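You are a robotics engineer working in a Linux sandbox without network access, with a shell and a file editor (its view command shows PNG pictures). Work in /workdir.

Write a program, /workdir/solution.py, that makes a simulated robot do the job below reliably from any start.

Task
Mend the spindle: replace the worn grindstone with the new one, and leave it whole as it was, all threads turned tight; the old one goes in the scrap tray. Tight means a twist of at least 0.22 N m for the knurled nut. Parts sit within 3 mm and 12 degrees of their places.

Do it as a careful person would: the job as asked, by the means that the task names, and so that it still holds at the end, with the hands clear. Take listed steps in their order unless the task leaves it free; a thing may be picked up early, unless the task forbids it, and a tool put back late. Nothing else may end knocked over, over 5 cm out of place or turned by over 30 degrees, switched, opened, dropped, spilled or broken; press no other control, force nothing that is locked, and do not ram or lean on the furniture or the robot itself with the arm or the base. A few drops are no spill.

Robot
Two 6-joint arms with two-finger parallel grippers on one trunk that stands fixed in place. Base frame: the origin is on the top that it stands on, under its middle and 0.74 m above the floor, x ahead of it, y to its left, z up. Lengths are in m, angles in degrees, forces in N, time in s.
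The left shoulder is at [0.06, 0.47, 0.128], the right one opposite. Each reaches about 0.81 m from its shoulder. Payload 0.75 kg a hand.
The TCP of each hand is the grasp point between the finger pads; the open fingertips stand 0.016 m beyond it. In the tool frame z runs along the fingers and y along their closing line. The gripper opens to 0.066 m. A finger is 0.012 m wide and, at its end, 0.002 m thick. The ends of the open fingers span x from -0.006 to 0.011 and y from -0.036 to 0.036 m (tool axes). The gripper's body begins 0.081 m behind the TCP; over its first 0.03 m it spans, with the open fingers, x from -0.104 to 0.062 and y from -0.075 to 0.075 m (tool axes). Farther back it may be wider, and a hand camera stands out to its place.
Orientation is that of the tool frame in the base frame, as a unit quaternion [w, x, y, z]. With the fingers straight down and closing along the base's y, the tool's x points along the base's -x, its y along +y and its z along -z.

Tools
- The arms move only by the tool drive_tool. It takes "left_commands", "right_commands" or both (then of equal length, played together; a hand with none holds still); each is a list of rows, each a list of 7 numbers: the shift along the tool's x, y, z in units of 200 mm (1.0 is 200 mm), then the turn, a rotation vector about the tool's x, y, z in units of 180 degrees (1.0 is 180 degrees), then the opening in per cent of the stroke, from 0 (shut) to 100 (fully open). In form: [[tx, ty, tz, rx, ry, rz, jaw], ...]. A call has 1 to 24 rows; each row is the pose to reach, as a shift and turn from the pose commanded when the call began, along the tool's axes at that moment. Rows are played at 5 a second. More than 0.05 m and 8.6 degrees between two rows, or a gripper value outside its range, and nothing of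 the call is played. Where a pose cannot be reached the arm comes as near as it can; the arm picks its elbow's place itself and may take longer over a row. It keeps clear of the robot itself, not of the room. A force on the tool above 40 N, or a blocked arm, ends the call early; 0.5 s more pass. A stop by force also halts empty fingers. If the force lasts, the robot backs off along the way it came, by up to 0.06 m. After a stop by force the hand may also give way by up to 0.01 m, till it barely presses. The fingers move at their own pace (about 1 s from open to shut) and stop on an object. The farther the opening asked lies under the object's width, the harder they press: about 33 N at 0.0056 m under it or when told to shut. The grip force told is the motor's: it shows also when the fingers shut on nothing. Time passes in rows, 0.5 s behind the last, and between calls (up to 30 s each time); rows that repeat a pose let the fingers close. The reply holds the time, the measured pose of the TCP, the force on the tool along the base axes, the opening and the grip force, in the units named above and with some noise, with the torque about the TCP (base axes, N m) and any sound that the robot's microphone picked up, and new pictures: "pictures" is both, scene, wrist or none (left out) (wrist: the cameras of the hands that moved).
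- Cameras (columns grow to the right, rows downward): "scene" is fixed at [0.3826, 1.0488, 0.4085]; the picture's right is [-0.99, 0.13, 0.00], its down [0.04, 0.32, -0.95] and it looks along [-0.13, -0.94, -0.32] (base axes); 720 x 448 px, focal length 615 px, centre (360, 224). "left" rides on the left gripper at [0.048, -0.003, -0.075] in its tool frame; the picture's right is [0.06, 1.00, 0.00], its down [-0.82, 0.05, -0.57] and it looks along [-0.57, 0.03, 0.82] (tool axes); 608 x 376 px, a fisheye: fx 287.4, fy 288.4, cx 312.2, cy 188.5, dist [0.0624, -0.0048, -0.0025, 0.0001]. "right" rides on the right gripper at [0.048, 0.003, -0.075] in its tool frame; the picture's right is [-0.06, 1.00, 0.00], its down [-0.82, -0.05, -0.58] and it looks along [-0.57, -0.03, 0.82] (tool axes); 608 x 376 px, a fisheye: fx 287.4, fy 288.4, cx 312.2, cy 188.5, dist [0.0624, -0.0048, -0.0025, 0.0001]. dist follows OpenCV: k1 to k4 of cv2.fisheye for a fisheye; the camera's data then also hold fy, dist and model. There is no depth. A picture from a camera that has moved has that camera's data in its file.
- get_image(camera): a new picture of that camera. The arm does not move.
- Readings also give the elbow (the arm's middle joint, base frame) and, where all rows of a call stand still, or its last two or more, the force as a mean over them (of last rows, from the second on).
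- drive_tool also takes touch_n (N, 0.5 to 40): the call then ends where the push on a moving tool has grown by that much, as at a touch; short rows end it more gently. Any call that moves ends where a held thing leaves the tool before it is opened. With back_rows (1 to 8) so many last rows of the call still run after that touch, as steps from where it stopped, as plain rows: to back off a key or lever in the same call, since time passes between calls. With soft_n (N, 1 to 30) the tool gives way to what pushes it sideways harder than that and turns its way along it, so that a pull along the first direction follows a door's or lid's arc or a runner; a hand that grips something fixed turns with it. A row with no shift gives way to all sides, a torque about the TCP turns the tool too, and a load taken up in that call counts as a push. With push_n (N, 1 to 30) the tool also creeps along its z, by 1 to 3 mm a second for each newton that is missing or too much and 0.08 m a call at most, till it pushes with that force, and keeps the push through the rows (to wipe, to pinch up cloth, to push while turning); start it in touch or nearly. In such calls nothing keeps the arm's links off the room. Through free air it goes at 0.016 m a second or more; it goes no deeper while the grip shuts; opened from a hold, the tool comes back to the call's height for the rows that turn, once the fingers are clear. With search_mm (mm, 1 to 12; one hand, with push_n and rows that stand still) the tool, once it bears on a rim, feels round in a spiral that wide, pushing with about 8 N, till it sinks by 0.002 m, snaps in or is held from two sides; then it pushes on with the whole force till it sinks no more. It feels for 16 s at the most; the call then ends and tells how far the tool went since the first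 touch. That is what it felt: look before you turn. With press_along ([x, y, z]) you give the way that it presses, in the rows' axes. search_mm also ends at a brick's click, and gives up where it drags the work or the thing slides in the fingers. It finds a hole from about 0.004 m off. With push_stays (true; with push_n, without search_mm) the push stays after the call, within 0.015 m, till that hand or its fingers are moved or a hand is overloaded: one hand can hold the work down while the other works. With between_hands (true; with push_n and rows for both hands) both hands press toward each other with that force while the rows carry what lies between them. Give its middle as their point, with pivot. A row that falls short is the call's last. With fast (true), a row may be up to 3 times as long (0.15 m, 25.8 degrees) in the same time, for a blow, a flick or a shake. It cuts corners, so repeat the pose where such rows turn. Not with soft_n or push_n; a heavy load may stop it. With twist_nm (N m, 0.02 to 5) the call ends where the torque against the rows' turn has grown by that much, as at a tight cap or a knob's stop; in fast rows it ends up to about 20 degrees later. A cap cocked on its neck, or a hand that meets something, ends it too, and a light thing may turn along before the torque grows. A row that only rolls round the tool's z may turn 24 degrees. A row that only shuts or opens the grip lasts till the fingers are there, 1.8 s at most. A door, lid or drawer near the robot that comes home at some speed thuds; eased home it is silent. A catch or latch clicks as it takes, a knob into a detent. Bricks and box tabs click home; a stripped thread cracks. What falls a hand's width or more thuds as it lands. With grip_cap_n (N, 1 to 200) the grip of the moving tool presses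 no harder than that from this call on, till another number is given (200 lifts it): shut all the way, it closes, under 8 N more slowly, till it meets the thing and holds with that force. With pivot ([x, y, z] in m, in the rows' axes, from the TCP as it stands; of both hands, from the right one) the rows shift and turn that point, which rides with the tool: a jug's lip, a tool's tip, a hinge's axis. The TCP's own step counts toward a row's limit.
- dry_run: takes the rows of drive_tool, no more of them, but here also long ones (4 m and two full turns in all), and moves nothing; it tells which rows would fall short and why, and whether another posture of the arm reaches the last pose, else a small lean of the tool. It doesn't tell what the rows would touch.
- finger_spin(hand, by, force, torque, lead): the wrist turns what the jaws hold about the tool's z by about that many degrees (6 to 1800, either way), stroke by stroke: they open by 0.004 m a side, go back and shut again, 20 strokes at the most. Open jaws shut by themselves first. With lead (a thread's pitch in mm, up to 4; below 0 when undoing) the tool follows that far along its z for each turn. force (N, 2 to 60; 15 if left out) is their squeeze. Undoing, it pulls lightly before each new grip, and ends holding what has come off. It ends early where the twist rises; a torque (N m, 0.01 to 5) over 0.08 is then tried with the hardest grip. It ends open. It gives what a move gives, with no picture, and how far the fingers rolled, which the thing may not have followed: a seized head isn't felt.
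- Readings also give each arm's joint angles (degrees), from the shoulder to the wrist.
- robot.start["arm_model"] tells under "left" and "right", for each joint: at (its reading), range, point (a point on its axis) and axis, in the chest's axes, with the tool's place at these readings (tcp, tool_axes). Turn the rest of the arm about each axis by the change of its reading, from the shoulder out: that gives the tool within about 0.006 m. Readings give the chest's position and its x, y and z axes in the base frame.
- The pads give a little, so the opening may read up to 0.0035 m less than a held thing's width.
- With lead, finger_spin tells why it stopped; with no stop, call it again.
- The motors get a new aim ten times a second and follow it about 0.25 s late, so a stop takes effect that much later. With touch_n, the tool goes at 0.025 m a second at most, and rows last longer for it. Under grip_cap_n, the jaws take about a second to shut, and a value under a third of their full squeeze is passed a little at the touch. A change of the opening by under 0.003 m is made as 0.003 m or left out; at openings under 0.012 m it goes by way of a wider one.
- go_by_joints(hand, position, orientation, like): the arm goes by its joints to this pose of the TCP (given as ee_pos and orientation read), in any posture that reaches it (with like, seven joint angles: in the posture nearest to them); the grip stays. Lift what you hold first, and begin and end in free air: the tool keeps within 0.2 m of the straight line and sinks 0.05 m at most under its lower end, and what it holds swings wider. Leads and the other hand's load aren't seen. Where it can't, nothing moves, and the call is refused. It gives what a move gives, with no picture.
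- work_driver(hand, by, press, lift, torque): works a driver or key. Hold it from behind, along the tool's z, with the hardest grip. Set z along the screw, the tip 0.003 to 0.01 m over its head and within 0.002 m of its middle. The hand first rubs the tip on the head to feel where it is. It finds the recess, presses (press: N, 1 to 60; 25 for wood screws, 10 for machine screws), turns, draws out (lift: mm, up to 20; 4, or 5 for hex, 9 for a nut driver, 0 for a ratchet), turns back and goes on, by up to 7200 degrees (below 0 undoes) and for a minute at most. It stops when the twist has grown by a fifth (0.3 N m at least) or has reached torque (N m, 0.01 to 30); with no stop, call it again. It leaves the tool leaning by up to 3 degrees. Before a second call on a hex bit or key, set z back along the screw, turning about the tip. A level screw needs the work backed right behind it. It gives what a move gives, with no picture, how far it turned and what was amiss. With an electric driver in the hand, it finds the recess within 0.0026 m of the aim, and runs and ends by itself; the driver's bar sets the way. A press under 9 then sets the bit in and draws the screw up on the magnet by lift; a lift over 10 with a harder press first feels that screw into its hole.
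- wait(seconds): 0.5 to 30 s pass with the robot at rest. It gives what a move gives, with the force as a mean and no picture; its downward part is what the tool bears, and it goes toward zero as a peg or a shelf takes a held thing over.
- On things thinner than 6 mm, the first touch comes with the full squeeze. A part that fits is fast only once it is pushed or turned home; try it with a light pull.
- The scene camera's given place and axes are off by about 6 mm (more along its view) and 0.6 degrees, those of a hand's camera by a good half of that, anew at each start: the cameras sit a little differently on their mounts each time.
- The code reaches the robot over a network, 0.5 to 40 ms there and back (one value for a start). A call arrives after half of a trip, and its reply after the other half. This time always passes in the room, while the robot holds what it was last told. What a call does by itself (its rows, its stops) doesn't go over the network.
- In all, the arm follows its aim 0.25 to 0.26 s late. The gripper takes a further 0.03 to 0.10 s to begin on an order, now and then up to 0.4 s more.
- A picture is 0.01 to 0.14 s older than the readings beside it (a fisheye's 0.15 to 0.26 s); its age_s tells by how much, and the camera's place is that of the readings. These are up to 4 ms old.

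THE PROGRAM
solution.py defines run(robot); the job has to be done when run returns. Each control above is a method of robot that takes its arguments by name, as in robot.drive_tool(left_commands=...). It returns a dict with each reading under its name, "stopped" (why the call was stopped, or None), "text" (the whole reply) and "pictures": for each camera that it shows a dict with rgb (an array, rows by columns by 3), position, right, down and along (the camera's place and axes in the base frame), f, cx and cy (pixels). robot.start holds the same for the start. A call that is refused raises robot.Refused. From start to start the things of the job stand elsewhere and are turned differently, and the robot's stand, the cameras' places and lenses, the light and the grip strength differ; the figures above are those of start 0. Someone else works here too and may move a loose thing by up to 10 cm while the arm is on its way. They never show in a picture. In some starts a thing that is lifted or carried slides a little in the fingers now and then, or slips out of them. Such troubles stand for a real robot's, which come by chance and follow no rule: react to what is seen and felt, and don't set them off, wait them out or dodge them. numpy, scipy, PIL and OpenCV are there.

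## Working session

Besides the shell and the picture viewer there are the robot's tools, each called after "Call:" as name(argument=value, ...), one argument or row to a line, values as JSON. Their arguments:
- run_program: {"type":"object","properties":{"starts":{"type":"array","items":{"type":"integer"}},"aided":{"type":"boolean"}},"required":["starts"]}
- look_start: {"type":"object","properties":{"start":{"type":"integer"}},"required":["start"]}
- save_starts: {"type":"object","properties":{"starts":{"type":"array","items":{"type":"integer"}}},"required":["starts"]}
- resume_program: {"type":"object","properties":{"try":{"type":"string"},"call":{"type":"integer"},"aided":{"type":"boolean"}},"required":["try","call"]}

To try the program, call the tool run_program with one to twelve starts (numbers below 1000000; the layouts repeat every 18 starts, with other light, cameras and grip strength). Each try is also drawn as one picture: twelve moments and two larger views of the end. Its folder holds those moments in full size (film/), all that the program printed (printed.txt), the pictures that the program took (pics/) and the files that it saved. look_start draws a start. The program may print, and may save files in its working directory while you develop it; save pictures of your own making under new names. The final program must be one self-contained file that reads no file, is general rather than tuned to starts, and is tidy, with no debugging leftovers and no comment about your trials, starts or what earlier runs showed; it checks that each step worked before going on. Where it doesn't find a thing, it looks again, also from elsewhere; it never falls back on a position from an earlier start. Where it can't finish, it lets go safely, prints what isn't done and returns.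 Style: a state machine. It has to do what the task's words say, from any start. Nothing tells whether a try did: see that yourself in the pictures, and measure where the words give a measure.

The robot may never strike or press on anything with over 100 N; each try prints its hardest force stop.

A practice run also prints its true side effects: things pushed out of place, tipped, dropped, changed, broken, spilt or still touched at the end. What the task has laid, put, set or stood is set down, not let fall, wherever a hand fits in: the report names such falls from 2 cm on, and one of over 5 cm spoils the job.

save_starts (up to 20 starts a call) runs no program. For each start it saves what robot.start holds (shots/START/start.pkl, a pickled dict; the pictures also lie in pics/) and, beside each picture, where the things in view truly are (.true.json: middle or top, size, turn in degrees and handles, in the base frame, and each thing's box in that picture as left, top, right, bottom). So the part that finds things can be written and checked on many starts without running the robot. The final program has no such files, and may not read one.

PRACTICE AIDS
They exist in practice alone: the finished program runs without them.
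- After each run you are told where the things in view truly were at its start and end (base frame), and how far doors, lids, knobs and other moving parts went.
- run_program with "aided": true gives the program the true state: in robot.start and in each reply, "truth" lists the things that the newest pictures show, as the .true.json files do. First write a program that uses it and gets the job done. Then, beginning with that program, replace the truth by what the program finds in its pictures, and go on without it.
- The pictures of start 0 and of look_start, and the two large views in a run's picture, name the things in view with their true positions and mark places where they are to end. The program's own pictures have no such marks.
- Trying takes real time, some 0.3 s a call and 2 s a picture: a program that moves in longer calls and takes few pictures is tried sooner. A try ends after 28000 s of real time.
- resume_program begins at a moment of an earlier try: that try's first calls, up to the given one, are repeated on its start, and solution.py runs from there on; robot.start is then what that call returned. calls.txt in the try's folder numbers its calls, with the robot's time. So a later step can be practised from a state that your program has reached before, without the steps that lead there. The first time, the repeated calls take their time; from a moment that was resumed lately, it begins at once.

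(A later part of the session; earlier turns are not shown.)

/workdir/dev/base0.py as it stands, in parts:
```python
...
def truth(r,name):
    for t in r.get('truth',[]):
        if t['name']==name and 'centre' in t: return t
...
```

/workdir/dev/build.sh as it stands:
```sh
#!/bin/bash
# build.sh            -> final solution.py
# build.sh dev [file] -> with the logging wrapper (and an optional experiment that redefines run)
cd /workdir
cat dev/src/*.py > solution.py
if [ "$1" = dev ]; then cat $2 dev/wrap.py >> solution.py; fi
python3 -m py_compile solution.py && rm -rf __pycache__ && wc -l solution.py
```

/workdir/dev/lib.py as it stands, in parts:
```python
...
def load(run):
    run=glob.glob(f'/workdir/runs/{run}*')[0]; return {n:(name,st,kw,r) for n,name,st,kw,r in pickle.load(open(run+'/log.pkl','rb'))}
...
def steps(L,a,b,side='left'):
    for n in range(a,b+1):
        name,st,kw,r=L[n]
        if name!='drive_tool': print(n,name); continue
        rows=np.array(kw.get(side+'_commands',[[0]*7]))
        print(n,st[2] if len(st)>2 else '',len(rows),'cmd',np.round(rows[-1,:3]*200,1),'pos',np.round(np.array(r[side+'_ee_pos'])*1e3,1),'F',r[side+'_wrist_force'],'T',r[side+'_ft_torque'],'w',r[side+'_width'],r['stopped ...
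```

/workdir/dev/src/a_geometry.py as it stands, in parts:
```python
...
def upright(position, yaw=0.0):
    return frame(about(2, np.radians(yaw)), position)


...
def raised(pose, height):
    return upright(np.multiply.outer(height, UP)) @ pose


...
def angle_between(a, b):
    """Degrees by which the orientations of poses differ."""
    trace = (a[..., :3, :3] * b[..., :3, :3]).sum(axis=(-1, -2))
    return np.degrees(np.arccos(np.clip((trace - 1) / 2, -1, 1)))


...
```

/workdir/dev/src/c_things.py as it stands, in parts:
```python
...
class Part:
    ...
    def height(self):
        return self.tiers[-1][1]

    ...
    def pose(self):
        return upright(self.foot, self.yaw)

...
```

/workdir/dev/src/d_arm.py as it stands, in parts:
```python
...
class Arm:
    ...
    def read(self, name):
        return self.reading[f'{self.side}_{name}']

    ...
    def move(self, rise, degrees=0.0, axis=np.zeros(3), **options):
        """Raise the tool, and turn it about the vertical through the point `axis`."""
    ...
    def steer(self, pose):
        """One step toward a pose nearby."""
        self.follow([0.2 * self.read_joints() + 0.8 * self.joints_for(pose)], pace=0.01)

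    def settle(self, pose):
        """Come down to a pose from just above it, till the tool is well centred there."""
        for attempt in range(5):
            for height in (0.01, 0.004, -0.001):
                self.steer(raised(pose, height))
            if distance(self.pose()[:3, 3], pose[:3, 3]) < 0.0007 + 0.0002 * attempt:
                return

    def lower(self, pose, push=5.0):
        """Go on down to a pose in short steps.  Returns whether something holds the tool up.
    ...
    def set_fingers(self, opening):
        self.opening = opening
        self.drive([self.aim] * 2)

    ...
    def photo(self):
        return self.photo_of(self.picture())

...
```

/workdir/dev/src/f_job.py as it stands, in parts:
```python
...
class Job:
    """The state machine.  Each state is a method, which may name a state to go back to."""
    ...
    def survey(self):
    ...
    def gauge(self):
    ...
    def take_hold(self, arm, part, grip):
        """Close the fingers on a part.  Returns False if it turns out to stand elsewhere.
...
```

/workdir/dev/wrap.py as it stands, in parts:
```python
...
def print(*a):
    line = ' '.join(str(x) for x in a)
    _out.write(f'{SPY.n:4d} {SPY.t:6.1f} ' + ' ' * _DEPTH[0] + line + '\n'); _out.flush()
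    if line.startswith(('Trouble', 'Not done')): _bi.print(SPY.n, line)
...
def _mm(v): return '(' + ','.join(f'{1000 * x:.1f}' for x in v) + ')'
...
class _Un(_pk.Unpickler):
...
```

View /workdir/view/m.png

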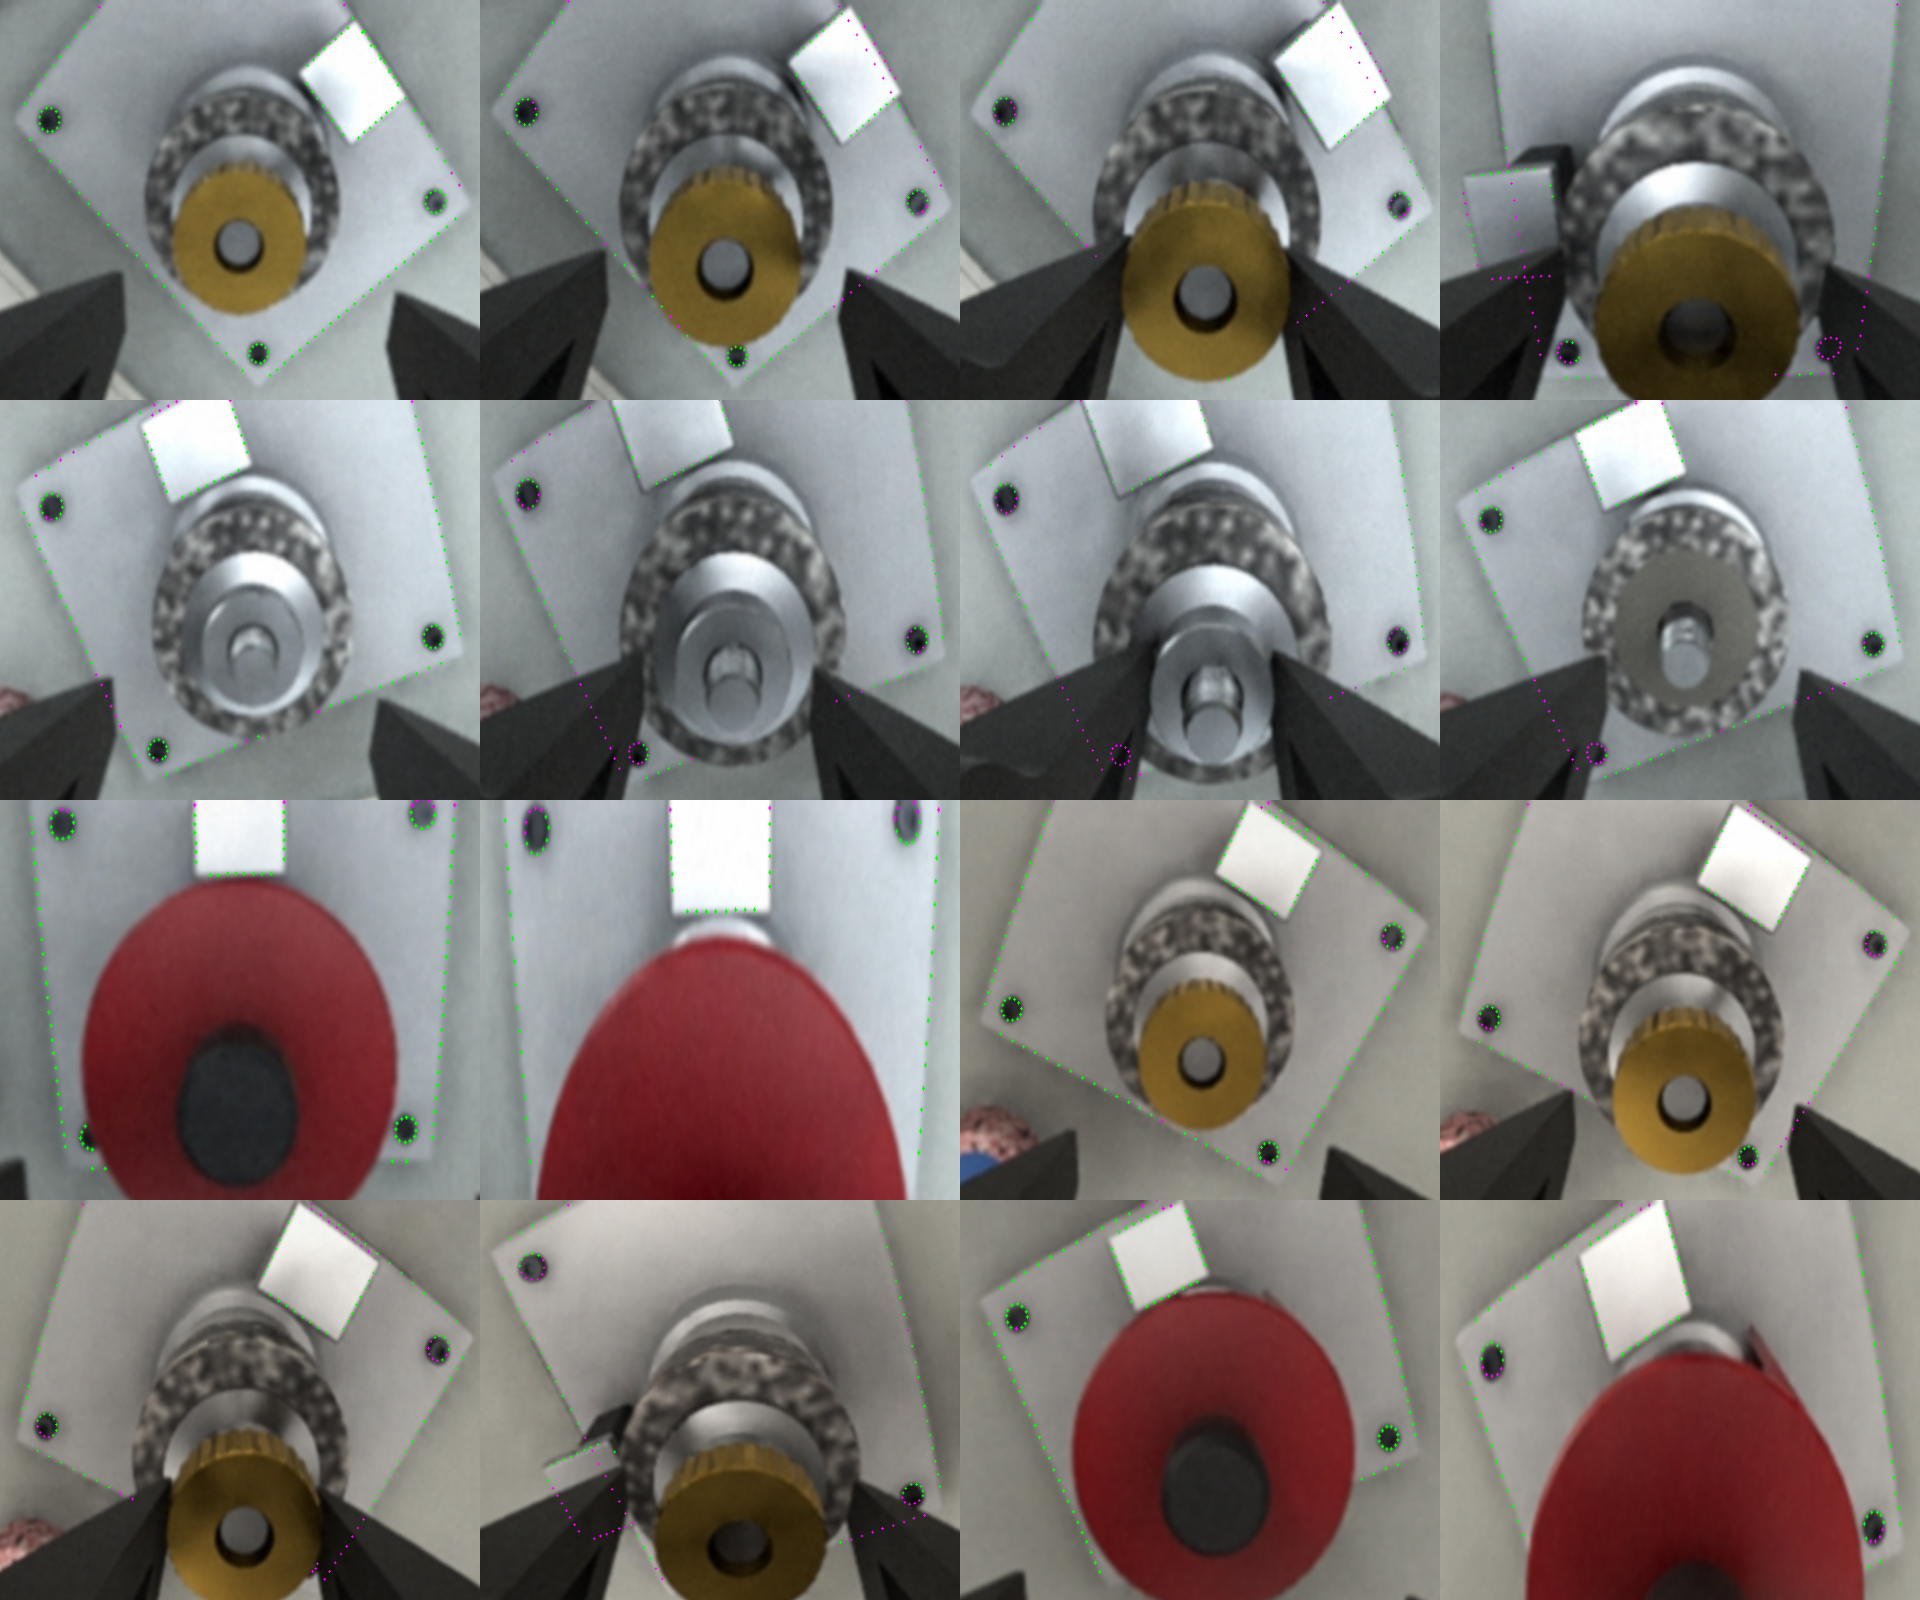

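```bash
cd /workdir; grep -il -E "heard|click|pop" runs/0*/printed.txt runs/0*/out.txt runs/0*/calls.txt 2>/dev/null; cd dev; python3 - <<'E'
from lib import *
for run in sorted(glob.glob('/workdir/runs/0[01]*')):
    try: log=pickle.load(open(run+'/log.pkl','rb'))
    except Exception: continue
    for e in log:
        r=e[-1]
        if isinstance(r,dict) and r.get('heard'): print(run[-12:],e[0],r['heard'],r.get('left_ee_pos'),r.get('left_wrist_force'))
log=pickle.load(open('/workdir/runs/017_start0/log.pkl','rb'))
for tag,p,R,r in log[-24:]:
    print(tag,r.get('left_ee_pos'),r.get('left_wrist_force'),r.get('left_width'),[ (t['centre'],t['yaw'],t['tilt']) for t in r.get('truth',[]) if t['name']=='wheel guard' and 'centre' in t])
L=load('021'); steps(L,53,57); print(L[56][3]['text'][-300:])
print([t for t in L[25][3]['truth']])
E
```

```text
runs/021_start0/out.txt
runs/022_start1/out.txt
s/003_start0 lift pop [0.2482, 0.181, 0.1516] [-1.3, 3.1, -4.7]
s/006_start0 open thud [0.1241, 0.2152, 0.1474] [0.3, 1.8, -0.3]
s/012_start0 down thud [0.2491, 0.1832, 0.1406] [-0.2, 0.1, 0.1]
 [0.2508, 0.1831, 0.274] [-2.8, 5.0, -7.2] 0.025 [([0.246, 0.181, 0.204], -135.0, 1)]
gabove None None None [([0.246, 0.181, 0.204], -135.0, 1)]
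ins [0.2516, 0.1804, 0.2556] [1.3, -1.6, 1.7] 0.025 [([0.247, 0.178, 0.186], -134.0, 1)]
gins260 None None None [([0.247, 0.178, 0.186], -134.0, 1)]
ins [0.2519, 0.1799, 0.2394] [2.5, -3.0, 1.0] 0.025 [([0.247, 0.178, 0.17], -134.0, 1)]
gins245 None None None [([0.247, 0.178, 0.17], -134.0, 1)]
ins [0.2507, 0.1803, 0.2239] [2.8, -3.8, 1.0] 0.025 [([0.246, 0.178, 0.154], -134.0, 1)]
gins229 None None None [([0.246, 0.178, 0.154], -134.0, 1)]
ins [0.2503, 0.1807, 0.2077] [1.7, -4.5, 1.8] 0.025 [([0.245, 0.179, 0.138], -134.0, 1)]
gins214 None None None [([0.245, 0.179, 0.138], -134.0, 1)]
ins [0.2501, 0.1813, 0.1946] [1.8, -2.6, 0.5] 0.025 [([0.245, 0.179, 0.125], -134.0, 1)]
gins199 None None None [([0.245, 0.179, 0.125], -134.0, 1)]
ins [0.2503, 0.1808, 0.1817] [0.4, -0.3, 0.8] 0.025 [([0.246, 0.178, 0.112], -134.0, 1)]
gins184 None None None [([0.246, 0.178, 0.112], -134.0, 1)]
ins [0.2495, 0.182, 0.1673] [0.6, -0.5, 1.7] 0.025 [([0.245, 0.179, 0.098], -134.0, 1)]
gins169 None None None [([0.245, 0.179, 0.098], -134.0, 1)]
ins [0.25, 0.1816, 0.1541] [0.4, -1.9, 1.4] 0.025 [([0.246, 0.178, 0.084], -134.0, 1)]
gins154 None None None [([0.246, 0.178, 0.084], -134.0, 1)]
ins [0.2531, 0.1779, 0.1492] [1.6, -1.2, 22.3] 0.025 [([0.249, 0.176, 0.08], -135.0, 1)]
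gins139 None None None [([0.249, 0.176, 0.08], -135.0, 1)]
open [0.2494, 0.179, 0.1422] [-1.2, -0.7, 12.1] 0.0655 [([0.249, 0.179, 0.081], -135.0, 2)]
gopen2 None None None [([0.249, 0.179, 0.081], -135.0, 2)]
 [0.2488, 0.1803, 0.2087] [-0.9, 0.2, -3.9] 0.0658 [([0.248, 0.177, 0.081], -134.0, 0)]
gend None None None [([0.248, 0.177, 0.081], -134.0, 0)]
53 steer 1 cmd [0.1 0.2 1.6] pos [248.6 182.1 148.8] F [0.8, -1.9, 2.7] T [0.18, 0.16, 0.02] w 0.048 
54 take_hold 2 cmd [-0.  0.  0.] pos [248.6 182.  148. ] F [1.3, -2.2, 6.2] T [0.15, 0.21, -0.03] w 0.025 
55 get_image
56 move 4 cmd [ -1.  -0. -38.] pos [248.5 182.8 173.8] F [-0.1, 0.1, -5.2] T [-0.2, -0.07, -0.01] w 0.025 
57 travel 6 cmd [   0.4    0.1 -105.8] pos [247.8 183.  287. ] F [-3.4, 5.1, -6.5] T [-0.08, -0.12, 0.04] w 0.025 
ght_gripper_force: 0.1
right_joint angles: [11.3, -19.6, 0.0, 91.1, 0.3, 108.0, 11.0]
right_elbow: [0.0169, -0.4788, 0.431]
left joints allow a turn about the tool's z of: [180.0, -170.0]
chest position: [0.0, 0.0001, 0.1279]
chest axes: [[1.0, 0.0, 0.0], [0.0, 1.0, 0.0], [0.0, 0.0, 1.0]]
heard: pop
[{'name': 'new grindstone', 'centre': [0.165, 0.057, 0.013], 'size': [0.058, 0.058, 0.025], 'yaw': 56.0, 'tilt': 0, 'foot_top_z': [0.0, 0.025]}, {'name': 'clamp flange', 'centre': [0.247, 0.177, 0.093], 'size': [0.04, 0.04, 0.014], 'yaw': -135.0, 'tilt': 0, 'foot_top_z': [0.086, 0.1]}, {'name': 'knurled nut', 'centre': [0.247, 0.177, 0.107], 'size': [0.034, 0.034, 0.014], 'yaw': -135.0, 'tilt': 0, 'foot_top_z': [0.1, 0.114]}, {'name': 'wheel guard', 'centre': [0.248, 0.177, 0.08], 'size': [0.077, 0.076, 0.135], 'yaw': -135.0, 'tilt': 0, 'foot_top_z': [0.012, 0.147]}, {'name': 'worn grindstone', 'centre': [0.247, 0.177, 0.074], 'size': [0.058, 0.058, 0.025], 'yaw': -135.0, 'tilt': 0, 'foot_top_z':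 [0.061, 0.086]}, {'name': 'scrap tray', 'top': [0.453, 0.396, 0.004], 'size': [0.12, 0.1], 'yaw': -135.0}, {'name': 'leaflet', 'centre': [0.398, 0.029, 0.133], 'size': [0.42, 0.193, 0.265], 'yaw': -136.0, 'tilt': 0, 'foot_top_z': [0.0, 0.265]}, {'name': 'scrap tray', 'centre': [0.453, 0.396, 0.011], 'size': [0.13, 0.11, 0.022], 'yaw': -135.0, 'tilt': 0, 'foot_top_z': [0.0, 0.022]}]
```

```bash
cd /workdir; cat > dev/x2.py <<'E'


def run(robot):
    j = Job(robot); j.survey(); j.gauge(); g = j.guard; arm = j.worker
    stance, foot = g.stance, g.foot
    j.take_hold(arm, g, lambda: upright(g.foot - foot) @ stance); seat = arm.pose()
    def say(tag): print(tag, _mm((arm.pose() - seat)[:3, 3]), arm.read('wrist_force'), arm.reading.get('heard'), arm.read('width'))
    def up(n):
        for k in range(n):
            arm.move(0.0015); say('up')
            if arm.height() - seat[2, 3] > 0.012: break
    def down(limit):
        arm.move(0.004); arm.lower(raised(seat, -0.01)); say('lowered')
        for k in range(14):
            if arm.read('wrist_force')[2] > limit: break
            arm.steer(raised(seat, (arm.height() - seat[2, 3]) - 0.0025)); say('push')
        arm.photo(); print(SPY.truth['wheel guard'])
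    up(20); down(0); up(20); down(14); up(20); down(28); up(25); down(0)
    arm.set_fingers(g.opening); arm.move(0.04)
E
dev/build.sh dev dev/x2.py
```

```text
1730 solution.py
```

Call:
run_program(
  starts=[2],
  aided=true,
)

```text
start 2: the program ran to its end; ended at 138 s after 152 calls; force stops 0; side effects: none; picture: runs/024_start2/film.png
truly, at the start (base frame, m): new grindstone middle [0.192, 0.027, 0.013], turned 18.0 degrees; clamp flange middle [0.247, 0.177, 0.093], turned -135.0 degrees; knurled nut middle [0.247, 0.177, 0.107], turned -135.0 degrees; wheel guard middle [0.248, 0.177, 0.08], turned -135.0 degrees; worn grindstone middle [0.247, 0.177, 0.074], turned -135.0 degrees; scrap tray top [0.453, 0.396, 0.004], turned -135.0 degrees; scrap tray middle [0.453, 0.396, 0.011], turned -135.0 degrees; leaflet middle [0.527, 0.04, 0.133], turned -146.0 degrees
truly, at the end (base frame, m): new grindstone middle [0.192, 0.027, 0.013], turned 18.0 degrees; clamp flange middle [0.247, 0.177, 0.093], turned -135.0 degrees; knurled nut middle [0.247, 0.177, 0.107], turned -135.0 degrees; wheel guard middle [0.25, 0.173, 0.08], turned -135.0 degrees; worn grindstone middle [0.247, 0.177, 0.074], turned -135.0 degrees; scrap tray top [0.453, 0.396, 0.004], turned -135.0 degrees; leaflet middle [0.527, 0.04, 0.133], turned -146.0 degrees; scrap tray middle [0.453, 0.396, 0.011], turned -135.0 degrees
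calls 152 t 138.5 real 280 from 09:46:50 cpu 23
```

```bash
cd /workdir; grep -v -E "fit_part|learn" runs/024_start2/out.txt | cut -c1-200 | sed -n '18,200p'
```

```text
  22   39.4  = . 
  22   39.4  choose_stances  = None left stroke (np.int64(160), np.int64(440)) lean 0 (246.4,172.2,84.2) y-50/l10 (246.0,173.5,109.0) y-40/l-0 (245.7,173.2,120.0) y-50/l-0 (245.3,172.9,150.0) y-60/l-0
  22   39.4 take_hold left guard .
  23   46.5  travel . left (245.3,172.9,209.0) y-60/l-0 = None miss (4.0,0.4,-2.9)
  24   46.5  track . guard = None (244.4,174.8,12.3) err(-3.6,-2.2,0.3) tilt 0 yaw -135.0
  27   49.4  settle left (245.7,172.6,169.3) y-60/l-0 = None miss (0.2,-0.1,0.1) 0.2deg
  28   49.4  track . guard = None (244.5,174.7,11.5) err(-3.5,-2.3,-0.5) tilt 0 yaw -135.0
  33   53.2  lower left (245.7,172.5,149.5) y-60/l-0 = False miss (-0.4,-0.2,0.1) F [0.9, -1.0, 2.3]
  35   54.5  check_hold left guard = None hold (2.4,-0.1,135.2) w 0.0248 err(-3.2,-2.2,1.4) tilt 0 yaw -135.0
  35   54.5 = True w 0.0248 hold (2.4,-0.1,135.2)
  36   55.4 up (0.1,-0.1,0.0) [-2.6, 2.9, -7.3] None 0.0248
  37   56.1 up (0.1,-0.1,0.0) [-3.0, 4.6, -9.4] None 0.0248
  38   56.9 ** stopped: None heard: pop
  38   56.9 up (0.2,-0.2,2.1) [-2.6, 3.5, -5.0] pop 0.0248
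  39   57.6 up (0.2,-0.4,3.1) [-1.9, 3.0, -4.9] None 0.0248
  40   58.3 up (0.5,-0.6,4.6) [-2.2, 3.2, -4.4] None 0.0248
  41   59.0 up (0.1,-0.2,5.2) [-1.4, 1.8, -4.7] None 0.0248
  42   59.7 up (0.4,-0.5,6.1) [-1.6, 1.6, -5.1] None 0.0248
  43   60.5 up (0.1,-0.1,6.4) [-1.2, 0.9, -5.5] None 0.0248
  44   61.2 up (0.6,-0.5,8.3) [-0.6, 1.3, -5.5] None 0.0248
  45   61.9 up (0.3,-0.3,9.2) [-1.0, 0.9, -5.4] None 0.0248
  46   62.6 up (0.4,-0.3,10.9) [-0.9, 1.0, -5.3] None 0.0248
  47   63.4 up (0.3,-0.1,11.8) [-0.8, 0.2, -5.0] None 0.0248
  48   64.1 up (0.4,-0.1,12.9) [-0.2, 0.0, -5.3] None 0.0248
  56   69.8 lower left (245.9,173.0,138.7) y-60/l-0 = True miss (0.5,-0.3,11.3) F [-0.9, 0.8, 5.0]
  56   69.8 lowered (0.5,-0.3,1.3) [-0.9, 0.8, 5.0] None 0.0248
  57   69.8 {'name': 'wheel guard', 'centre': [0.248, 0.177, 0.081], 'size': [0.077, 0.076, 0.135], 'yaw': -135.0, 'tilt': 0, 'foot_top_z': [0.013, 0.149]}
  58   70.6 up (0.3,-0.3,2.0) [-3.1, 3.7, -4.5] None 0.0248
  59   71.4 up (0.4,-0.2,3.3) [-2.4, 3.4, -2.9] None 0.0248
  60   72.1 up (0.2,0.1,3.5) [-2.7, 4.5, -4.2] None 0.0248
  61   72.8 up (0.5,-0.4,5.8) [-3.6, 4.1, -4.0] None 0.0248
  62   73.5 up (0.3,-0.1,6.3) [-1.6, 3.1, -4.7] None 0.0248
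  63   74.3 up (0.4,-0.3,7.5) [-3.3, 4.3, -4.0] None 0.0248
  64   75.0 up (0.3,-0.4,8.4) [-1.5, 2.7, -4.0] None 0.0248
  65   75.7 up (0.4,-0.4,9.5) [-2.0, 1.8, -5.2] None 0.0248
  66   76.4 up (0.7,-0.5,10.7) [-0.4, 1.5, -5.0] None 0.0248
  67   77.2 up (0.6,-0.4,11.2) [-0.5, 1.1, -4.2] None 0.0248
  68   77.9 up (0.7,-0.4,13.0) [-2.0, 3.0, -4.5] None 0.0248
  74   82.2 lower left (245.9,173.0,138.7) y-60/l-0 = True miss (-0.7,-0.3,14.6) F [1.8, -3.0, -1.7]
  74   82.2 lowered (-0.7,-0.3,4.6) [1.8, -3.0, -1.7] None 0.0248
  75   83.0 push (0.1,0.5,4.5) [1.7, -2.7, -0.3] None 0.0248
  76   83.7 push (0.4,-0.2,4.0) [0.4, -3.5, 0.6] None 0.0248
  77   84.4 push (0.4,-0.1,3.9) [0.4, -1.7, -0.8] None 0.0248
  78   85.1 push (-0.0,0.3,3.3) [1.0, -1.3, 0.0] None 0.0248
  79   86.0 push (0.1,0.4,1.9) [0.3, -1.3, 1.1] None 0.0248
  80   86.7 push (0.1,0.2,1.3) [0.0, -1.3, 6.3] None 0.0248
  81   87.4 push (0.1,-0.1,1.2) [0.1, 1.0, 10.2] None 0.0248
  82   88.1 push (0.2,-0.2,1.2) [0.9, 1.4, 12.2] None 0.0248
  83   88.8 push (0.4,-1.0,1.0) [-2.3, 3.5, 13.5] None 0.0248
  84   89.6 push (0.5,-1.3,0.9) [1.1, -0.7, 18.6] None 0.0248
  85   89.6 {'name': 'wheel guard', 'centre': [0.248, 0.176, 0.081], 'size': [0.077, 0.076, 0.135], 'yaw': -135.0, 'tilt': 1, 'foot_top_z': [0.013, 0.149]}
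  86   90.4 up (1.0,-1.9,0.9) [-1.7, 2.9, 9.2] None 0.0248
  87   91.1 up (0.6,-0.9,1.0) [-1.7, 2.4, 6.7] None 0.0248
  88   91.8 up (0.6,-0.9,1.0) [-2.2, 3.9, 3.0] None 0.0248
  89   92.6 up (0.4,-0.7,1.0) [-1.3, 3.9, 1.2] None 0.0248
  90   93.3 up (-0.0,-0.3,1.3) [-1.7, 3.4, -1.0] None 0.0248
  91   94.0 up (-0.2,-0.1,1.2) [-2.6, 3.6, -2.8] None 0.0248
  92   94.7 up (-0.6,0.4,1.4) [-1.8, 3.0, -4.2] None 0.0248
  93   95.5 up (-0.6,0.6,2.1) [-1.3, 3.0, -4.0] None 0.0248
  94   96.2 up (-0.9,1.1,3.3) [-1.3, 3.7, -4.0] None 0.0248
  95   96.9 up (-0.7,0.9,4.7) [-2.2, 4.5, -3.5] None 0.0248
  96   97.6 up (-0.8,1.1,4.9) [-1.9, 2.4, -4.2] None 0.0248
  97   98.4 up (-0.6,0.8,6.3) [-2.3, 2.8, -4.6] None 0.0248
  98   99.1 up (-0.7,0.7,7.4) [0.1, 1.8, -5.1] None 0.0248
  99   99.8 up (-0.7,0.4,8.4) [-1.2, 1.0, -6.3] None 0.0248
 100  100.5 up (-0.7,0.5,9.6) [-1.0, 0.1, -5.5] None 0.0248
 101  101.3 up (-0.5,-0.1,12.0) [-1.7, 2.3, -3.5] None 0.0248
 102  102.0 up (-0.8,0.3,12.3) [-0.8, 1.9, -4.4] None 0.0248
 107  105.6 lower left (245.9,173.0,138.7) y-60/l-0 = True miss (0.2,0.6,17.3) F [3.0, -5.9, -0.1]
 107  105.6 lowered (0.2,0.6,7.3) [3.0, -5.9, -0.1] None 0.0248
 108  106.3 push (0.4,0.8,7.3) [1.6, -1.8, -2.3] None 0.0248
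 109  107.0 push (0.1,0.7,7.3) [0.0, -1.1, -1.7] None 0.0248
 110  107.8 push (-0.1,0.5,7.2) [0.5, -1.2, 0.0] None 0.0248
 111  108.5 push (0.9,0.3,7.0) [1.0, 0.1, 1.3] None 0.0248
 112  109.2 push (0.6,0.4,5.2) [0.4, 1.0, 0.0] None 0.0248
 113  109.9 push (-0.2,-0.2,3.3) [-0.4, 0.4, -0.1] None 0.0248
 114  110.7 push (0.3,-0.4,1.8) [0.7, 0.5, 1.2] None 0.0248
 115  111.4 push (0.2,-0.5,1.2) [1.3, -2.4, 7.6] None 0.0248
 116  112.1 push (0.7,-1.7,1.0) [3.3, -3.9, 10.5] None 0.0248
 117  112.8 push (0.4,-1.4,1.0) [1.0, -2.6, 11.6] None 0.0248
 118  113.5 push (-0.1,-0.1,0.8) [0.4, 0.6, 10.1] None 0.0248
 119  114.3 push (0.2,0.3,0.6) [-0.5, 0.4, 13.2] None 0.0248
 120  115.0 push (0.2,0.4,0.6) [1.2, -2.1, 17.3] None 0.0248
 121  115.7 push (0.2,0.3,0.1) [-2.6, 2.1, 17.7] None 0.0248
 122  115.7 {'name': 'wheel guard', 'centre': [0.248, 0.176, 0.08], 'size': [0.077, 0.076, 0.135], 'yaw': -135.0, 'tilt': 1, 'foot_top_z': [0.012, 0.149]}
 123  116.5 up (1.6,-1.3,0.8) [-2.2, 1.5, 12.5] None 0.0248
 124  117.2 up (1.6,-1.3,0.8) [-0.7, 1.3, 11.7] None 0.0248
 125  118.0 up (1.6,-1.3,0.9) [-1.7, 0.7, 8.3] None 0.0248
 126  118.7 up (1.0,-0.5,0.7) [-2.0, 2.0, 6.0] None 0.0248
 127  119.4 up (0.7,0.1,0.8) [-1.8, 2.0, 1.8] None 0.0248
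 128  120.1 up (0.5,0.4,0.8) [-1.5, 1.6, 0.7] None 0.0248
 129  120.8 up (-0.2,1.0,0.9) [-2.8, 3.3, -2.2] None 0.0248
 130  121.6 up (-0.2,1.6,0.9) [-2.7, 3.1, -4.1] None 0.0248
 131  122.3 up (-0.4,1.9,1.4) [-2.5, 3.0, -3.9] None 0.0248
 132  123.0 up (-0.5,2.0,2.0) [-2.5, 3.8, -4.2] None 0.0248
 133  123.8 up (-0.4,2.6,3.1) [-2.5, 3.9, -4.4] None 0.0248
 134  124.5 up (-0.3,2.4,4.5) [-2.2, 3.4, -3.6] None 0.0248
 135  125.2 up (-0.2,2.4,5.3) [-2.3, 3.0, -5.4] None 0.0248
 136  125.9 up (-0.2,2.3,6.7) [-2.4, 2.6, -4.9] None 0.0248
 137  126.7 up (-0.2,2.2,7.9) [-2.1, 3.0, -4.4] None 0.0248
 138  127.4 up (-0.1,1.9,9.1) [-1.0, 2.4, -4.8] None 0.0248
 139  128.1 up (-0.2,2.3,10.4) [-0.9, 2.4, -5.6] None 0.0248
 140  128.8 up (-0.3,2.3,11.1) [-1.0, 1.2, -5.2] None 0.0248
 141  129.6 up (0.0,1.8,13.0) [-1.4, 2.9, -4.8] None 0.0248
 149  135.3 lower left (245.9,173.0,138.7) y-60/l-0 = True miss (0.5,-1.6,9.9) F [1.2, -0.1, 3.8]
 149  135.3 lowered (0.5,-1.6,-0.1) [1.2, -0.1, 3.8] None 0.0248
 150  135.3 {'name': 'wheel guard', 'centre': [0.249, 0.174, 0.08], 'size': [0.077, 0.076, 0.135], 'yaw': -135.0, 'tilt': 1, 'foot_top_z': [0.012, 0.148]}
```

```bash
cd /workdir; ls runs/024_start2; cat > dev/x2.py <<'E'


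def run(robot):
    j = _Un(open('/workdir/runs/024_start2/snap_22_take_hold.pkl', 'rb')).load(); SPY.n = 22; g = j.guard; arm = j.worker
    stance, foot = g.stance, g.foot
    j.take_hold(arm, g, lambda: upright(g.foot - foot) @ stance); seat = arm.pose()
    def say(tag): print(tag, _mm((arm.pose() - seat)[:3, 3]), f'{angle_between(arm.pose(), seat):.1f}', arm.read('wrist_force'), arm.reading.get('heard'), arm.read('width'))
    def truth(): arm.photo(); print(SPY.truth['wheel guard'])
    def up(n):
        for k in range(n):
            arm.move(0.003); say('up')
            if arm.height() - seat[2, 3] > 0.006: break
    def down(limit):
        arm.move(0.004); arm.settle(raised(seat, 0.004)); arm.lower(raised(seat, -0.01)); say('lowered'); truth()
        for k in range(22):
            if arm.read('wrist_force')[2] > limit or arm.reading.get('heard'): break
            arm.steer(raised(seat, (arm.height() - seat[2, 3]) - 0.0025)); say('push')
            if k % 4 == 3: truth()
        truth()
    up(20); down(33); up(25); truth(); down(0)
    arm.set_fingers(g.opening); arm.move(0.04); truth()
E
dev/build.sh dev dev/x2.py
```

```text
calls.txt
film
film.png
log.pkl
out.txt
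pics
printed.txt
snap_0_survey.pkl
snap_17_gauge.pkl
snap_22_take_hold.pkl
solution.py
start.pkl
1732 solution.py
```

Call:
resume_program(
  try="runs/024_start2",
  call=22,
  aided=true,
)

```text
start 2: the program ran to its end; ended at 90 s after 72 calls; force stops 0; side effects: none; picture: runs/025_start2/film.png
truly, at the start (base frame, m): new grindstone middle [0.192, 0.027, 0.013], turned 18.0 degrees; clamp flange middle [0.247, 0.177, 0.093], turned -135.0 degrees; knurled nut middle [0.247, 0.177, 0.107], turned -135.0 degrees; wheel guard middle [0.248, 0.177, 0.08], turned -135.0 degrees; worn grindstone middle [0.247, 0.177, 0.074], turned -135.0 degrees; scrap tray top [0.453, 0.396, 0.004], turned -135.0 degrees; scrap tray middle [0.453, 0.396, 0.011], turned -135.0 degrees; leaflet middle [0.527, 0.04, 0.133], turned -146.0 degrees
truly, at the end (base frame, m): new grindstone middle [0.192, 0.027, 0.013], turned 18.0 degrees; clamp flange middle [0.247, 0.177, 0.093], turned -135.0 degrees; knurled nut middle [0.247, 0.177, 0.107], turned -135.0 degrees; wheel guard middle [0.248, 0.177, 0.08], turned -135.0 degrees; worn grindstone middle [0.247, 0.177, 0.074], turned -135.0 degrees; scrap tray top [0.453, 0.396, 0.004], turned -135.0 degrees; leaflet middle [0.527, 0.04, 0.133], turned -146.0 degrees; scrap tray middle [0.453, 0.396, 0.011], turned -135.0 degrees
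Traceback (most recent call last):
  File "solution.py", line 1727, in run
    else: _run(SPY)
          ~~~~^^^^^
  File "solution.py", line 1628, in run
    arm.set_fingers(g.opening); arm.move(0.04); truth()
    ~~~~~~~~~~~~~~~^^^^^^^^^^^
  File "solution.py", line 780, in set_fingers
    self.drive([self.aim] * 2)
    ~~~~~~~~~~^^^^^^^^^^^^^^^^
  File "solution.py", line 713, in drive
    raise Setback(f'the {self.side} arm did not get there: {stop or "out of reach"}')
<run_path>.Setback: the left arm did not get there: out of reach

calls 94 t 90.4 real 115 from 09:54:12 cpu 3
```

```bash
cd /workdir; ls runs | tail -5; grep -v fit_part runs/025_start2/out.txt | cut -c1-260 | tail -80
```

```text
021_start0
022_start1
023_start11
024_start2
025_start2
  22   39.4 take_hold left guard .
  23   41.0  travel . left (245.3,172.9,209.0) y-60/l-0 = None miss (3.7,0.2,-3.0)
  24   41.0  track . guard = None (244.4,174.8,12.3) err(-3.6,-2.2,0.3) tilt 0 yaw -135.0
  27   44.0  settle left (245.6,172.6,169.3) y-60/l-0 = None miss (0.1,-0.1,3.0) 0.6deg
  28   44.0  track . guard = None (244.6,174.9,12.5) err(-3.4,-2.1,0.5) tilt 0 yaw -135.0
  34   48.7  lower left (245.9,172.8,150.5) y-60/l-0 = False miss (-0.2,-0.2,-0.6) F [0.5, -1.7, 2.7]
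  36   50.0  check_hold left guard = None hold (2.2,-0.2,135.1) w 0.0248 err(-3.2,-2.2,1.4) tilt 0 yaw -135.0
  36   50.0 = True w 0.0248 hold (2.2,-0.2,135.1)
  37   51.0 ** stopped: None heard: pop
  37   51.0 up (0.2,0.0,2.3) 0.3 [0.1, -1.2, -4.0] pop 0.0248
  38   51.7 up (0.4,0.7,3.7) 0.4 [1.1, -0.2, -6.3] None 0.0248
  39   52.4 up (0.4,0.7,5.3) 0.5 [0.7, -0.6, -6.4] None 0.0248
  40   53.1 up (0.5,0.3,8.6) 0.6 [1.0, -0.3, -6.1] None 0.0248
  44   56.0 settle left (245.9,173.2,152.5) y-60/l-0 = None miss (-0.5,-0.1,2.7) 0.4deg
  47   58.3 lower left (245.9,173.2,138.5) y-60/l-0 = True miss (0.1,-0.6,11.1) F [0.5, 0.8, 4.0]
  47   58.3 lowered (0.1,-0.6,1.1) 0.5 [0.5, 0.8, 4.0] None 0.0248
  48   58.3 {'name': 'wheel guard', 'centre': [0.248, 0.176, 0.081], 'size': [0.077, 0.076, 0.135], 'yaw': -135.0, 'tilt': 0, 'foot_top_z': [0.013, 0.149]}
  49   59.1 push (0.0,-0.3,1.1) 0.5 [-2.3, 2.3, 1.2] None 0.0248
  50   59.8 push (0.6,-0.1,1.1) 0.3 [-1.2, 3.6, 6.5] None 0.0248
  51   60.6 push (0.6,-0.1,1.1) 0.3 [-0.5, 1.2, 9.5] None 0.0248
  52   61.3 push (0.3,-0.3,1.0) 0.3 [-0.5, 0.4, 12.4] None 0.0248
  53   61.3 {'name': 'wheel guard', 'centre': [0.248, 0.177, 0.081], 'size': [0.077, 0.076, 0.135], 'yaw': -135.0, 'tilt': 0, 'foot_top_z': [0.013, 0.148]}
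  54   62.1 push (0.7,-0.9,0.9) 0.5 [0.9, -1.3, 17.2] None 0.0248
  55   62.9 push (0.7,-1.0,0.9) 0.5 [-0.4, 1.7, 16.6] None 0.0248
  56   63.6 push (0.6,-1.2,0.7) 0.5 [0.7, -1.7, 20.2] None 0.0248
  57   64.3 push (0.4,-1.4,0.6) 0.5 [-0.4, 1.1, 21.2] None 0.0248
  58   64.3 {'name': 'wheel guard', 'centre': [0.248, 0.176, 0.08], 'size': [0.077, 0.076, 0.135], 'yaw': -135.0, 'tilt': 1, 'foot_top_z': [0.012, 0.148]}
  59   65.1 ** stopped: None heard: snap
  59   65.1 push (0.2,-0.2,-0.7) 0.3 [0.9, -0.1, 24.7] snap 0.0248
  60   65.1 {'name': 'wheel guard', 'centre': [0.248, 0.177, 0.08], 'size': [0.077, 0.076, 0.135], 'yaw': -135.0, 'tilt': 0, 'foot_top_z': [0.012, 0.147]}
  61   66.0 up (0.2,-0.2,-0.7) 0.1 [1.2, -1.7, 5.9] None 0.0248
  62   66.7 up (0.2,-0.2,-0.7) 0.2 [2.9, -4.4, 0.9] None 0.0248
  63   67.4 up (0.2,-0.2,-0.7) 0.2 [4.1, -5.6, -6.6] None 0.0248
  64   68.1 up (0.2,-0.2,-0.7) 0.7 [3.7, -5.0, -10.2] None 0.0248
  65   68.8 up (0.2,-0.2,-0.6) 1.0 [4.5, -6.7, -17.6] None 0.0248
  66   69.6 up (-0.3,0.3,0.0) 1.3 [5.9, -8.3, -18.7] None 0.0248
  67   70.3 up (-0.8,1.1,1.5) 1.7 [5.7, -5.8, -19.5] None 0.0248
  68   71.0 up (-1.1,1.9,2.4) 2.1 [4.6, -7.3, -21.1] None 0.0248
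  69   71.7 up (-1.6,2.5,4.2) 2.5 [4.6, -5.8, -21.8] None 0.0248
  70   72.5 up (-2.2,3.5,5.7) 2.8 [3.3, -3.7, -22.6] None 0.0248
  71   73.2 up (-2.4,4.1,7.0) 3.1 [3.5, -3.8, -21.8] None 0.0248
  72   73.2 {'name': 'wheel guard', 'centre': [0.248, 0.177, 0.08], 'size': [0.077, 0.076, 0.135], 'yaw': -135.0, 'tilt': 0, 'foot_top_z': [0.012, 0.147]}
  88   86.0 settle left (245.9,173.2,152.5) y-60/l-0 = None miss (0.9,-1.7,5.7) 1.1deg
  91   88.2 lower left (245.9,173.2,138.5) y-60/l-0 = True miss (0.6,-1.4,18.7) F [1.8, -4.4, 16.2]
  91   88.2 lowered (0.6,-1.4,8.7) 1.0 [1.8, -4.4, 16.2] None 0.0248
  92   88.2 {'name': 'wheel guard', 'centre': [0.248, 0.177, 0.08], 'size': [0.077, 0.076, 0.135], 'yaw': -135.0, 'tilt': 0, 'foot_top_z': [0.012, 0.147]}
  93   88.2 {'name': 'wheel guard', 'centre': [0.248, 0.177, 0.08], 'size': [0.077, 0.076, 0.135], 'yaw': -135.0, 'tilt': 0, 'foot_top_z': [0.012, 0.147]}
  94   90.4 Traceback (most recent call last):
  File "solution.py", line 1727, in run
    else: _run(SPY)
          ~~~~^^^^^
  File "solution.py", line 1628, in run
    arm.set_fingers(g.opening); arm.move(0.04); truth()
    ~~~~~~~~~~~~~~~^^^^^^^^^^^
  File "solution.py", line 780, in set_fingers
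    self.drive([self.aim] * 2)
    ~~~~~~~~~~^^^^^^^^^^^^^^^^
  File "solution.py", line 713, in drive
    raise Setback(f'the {self.side} arm did not get there: {stop or "out of reach"}')
<run_path>.Setback: the left arm did not get there: out of reach
```

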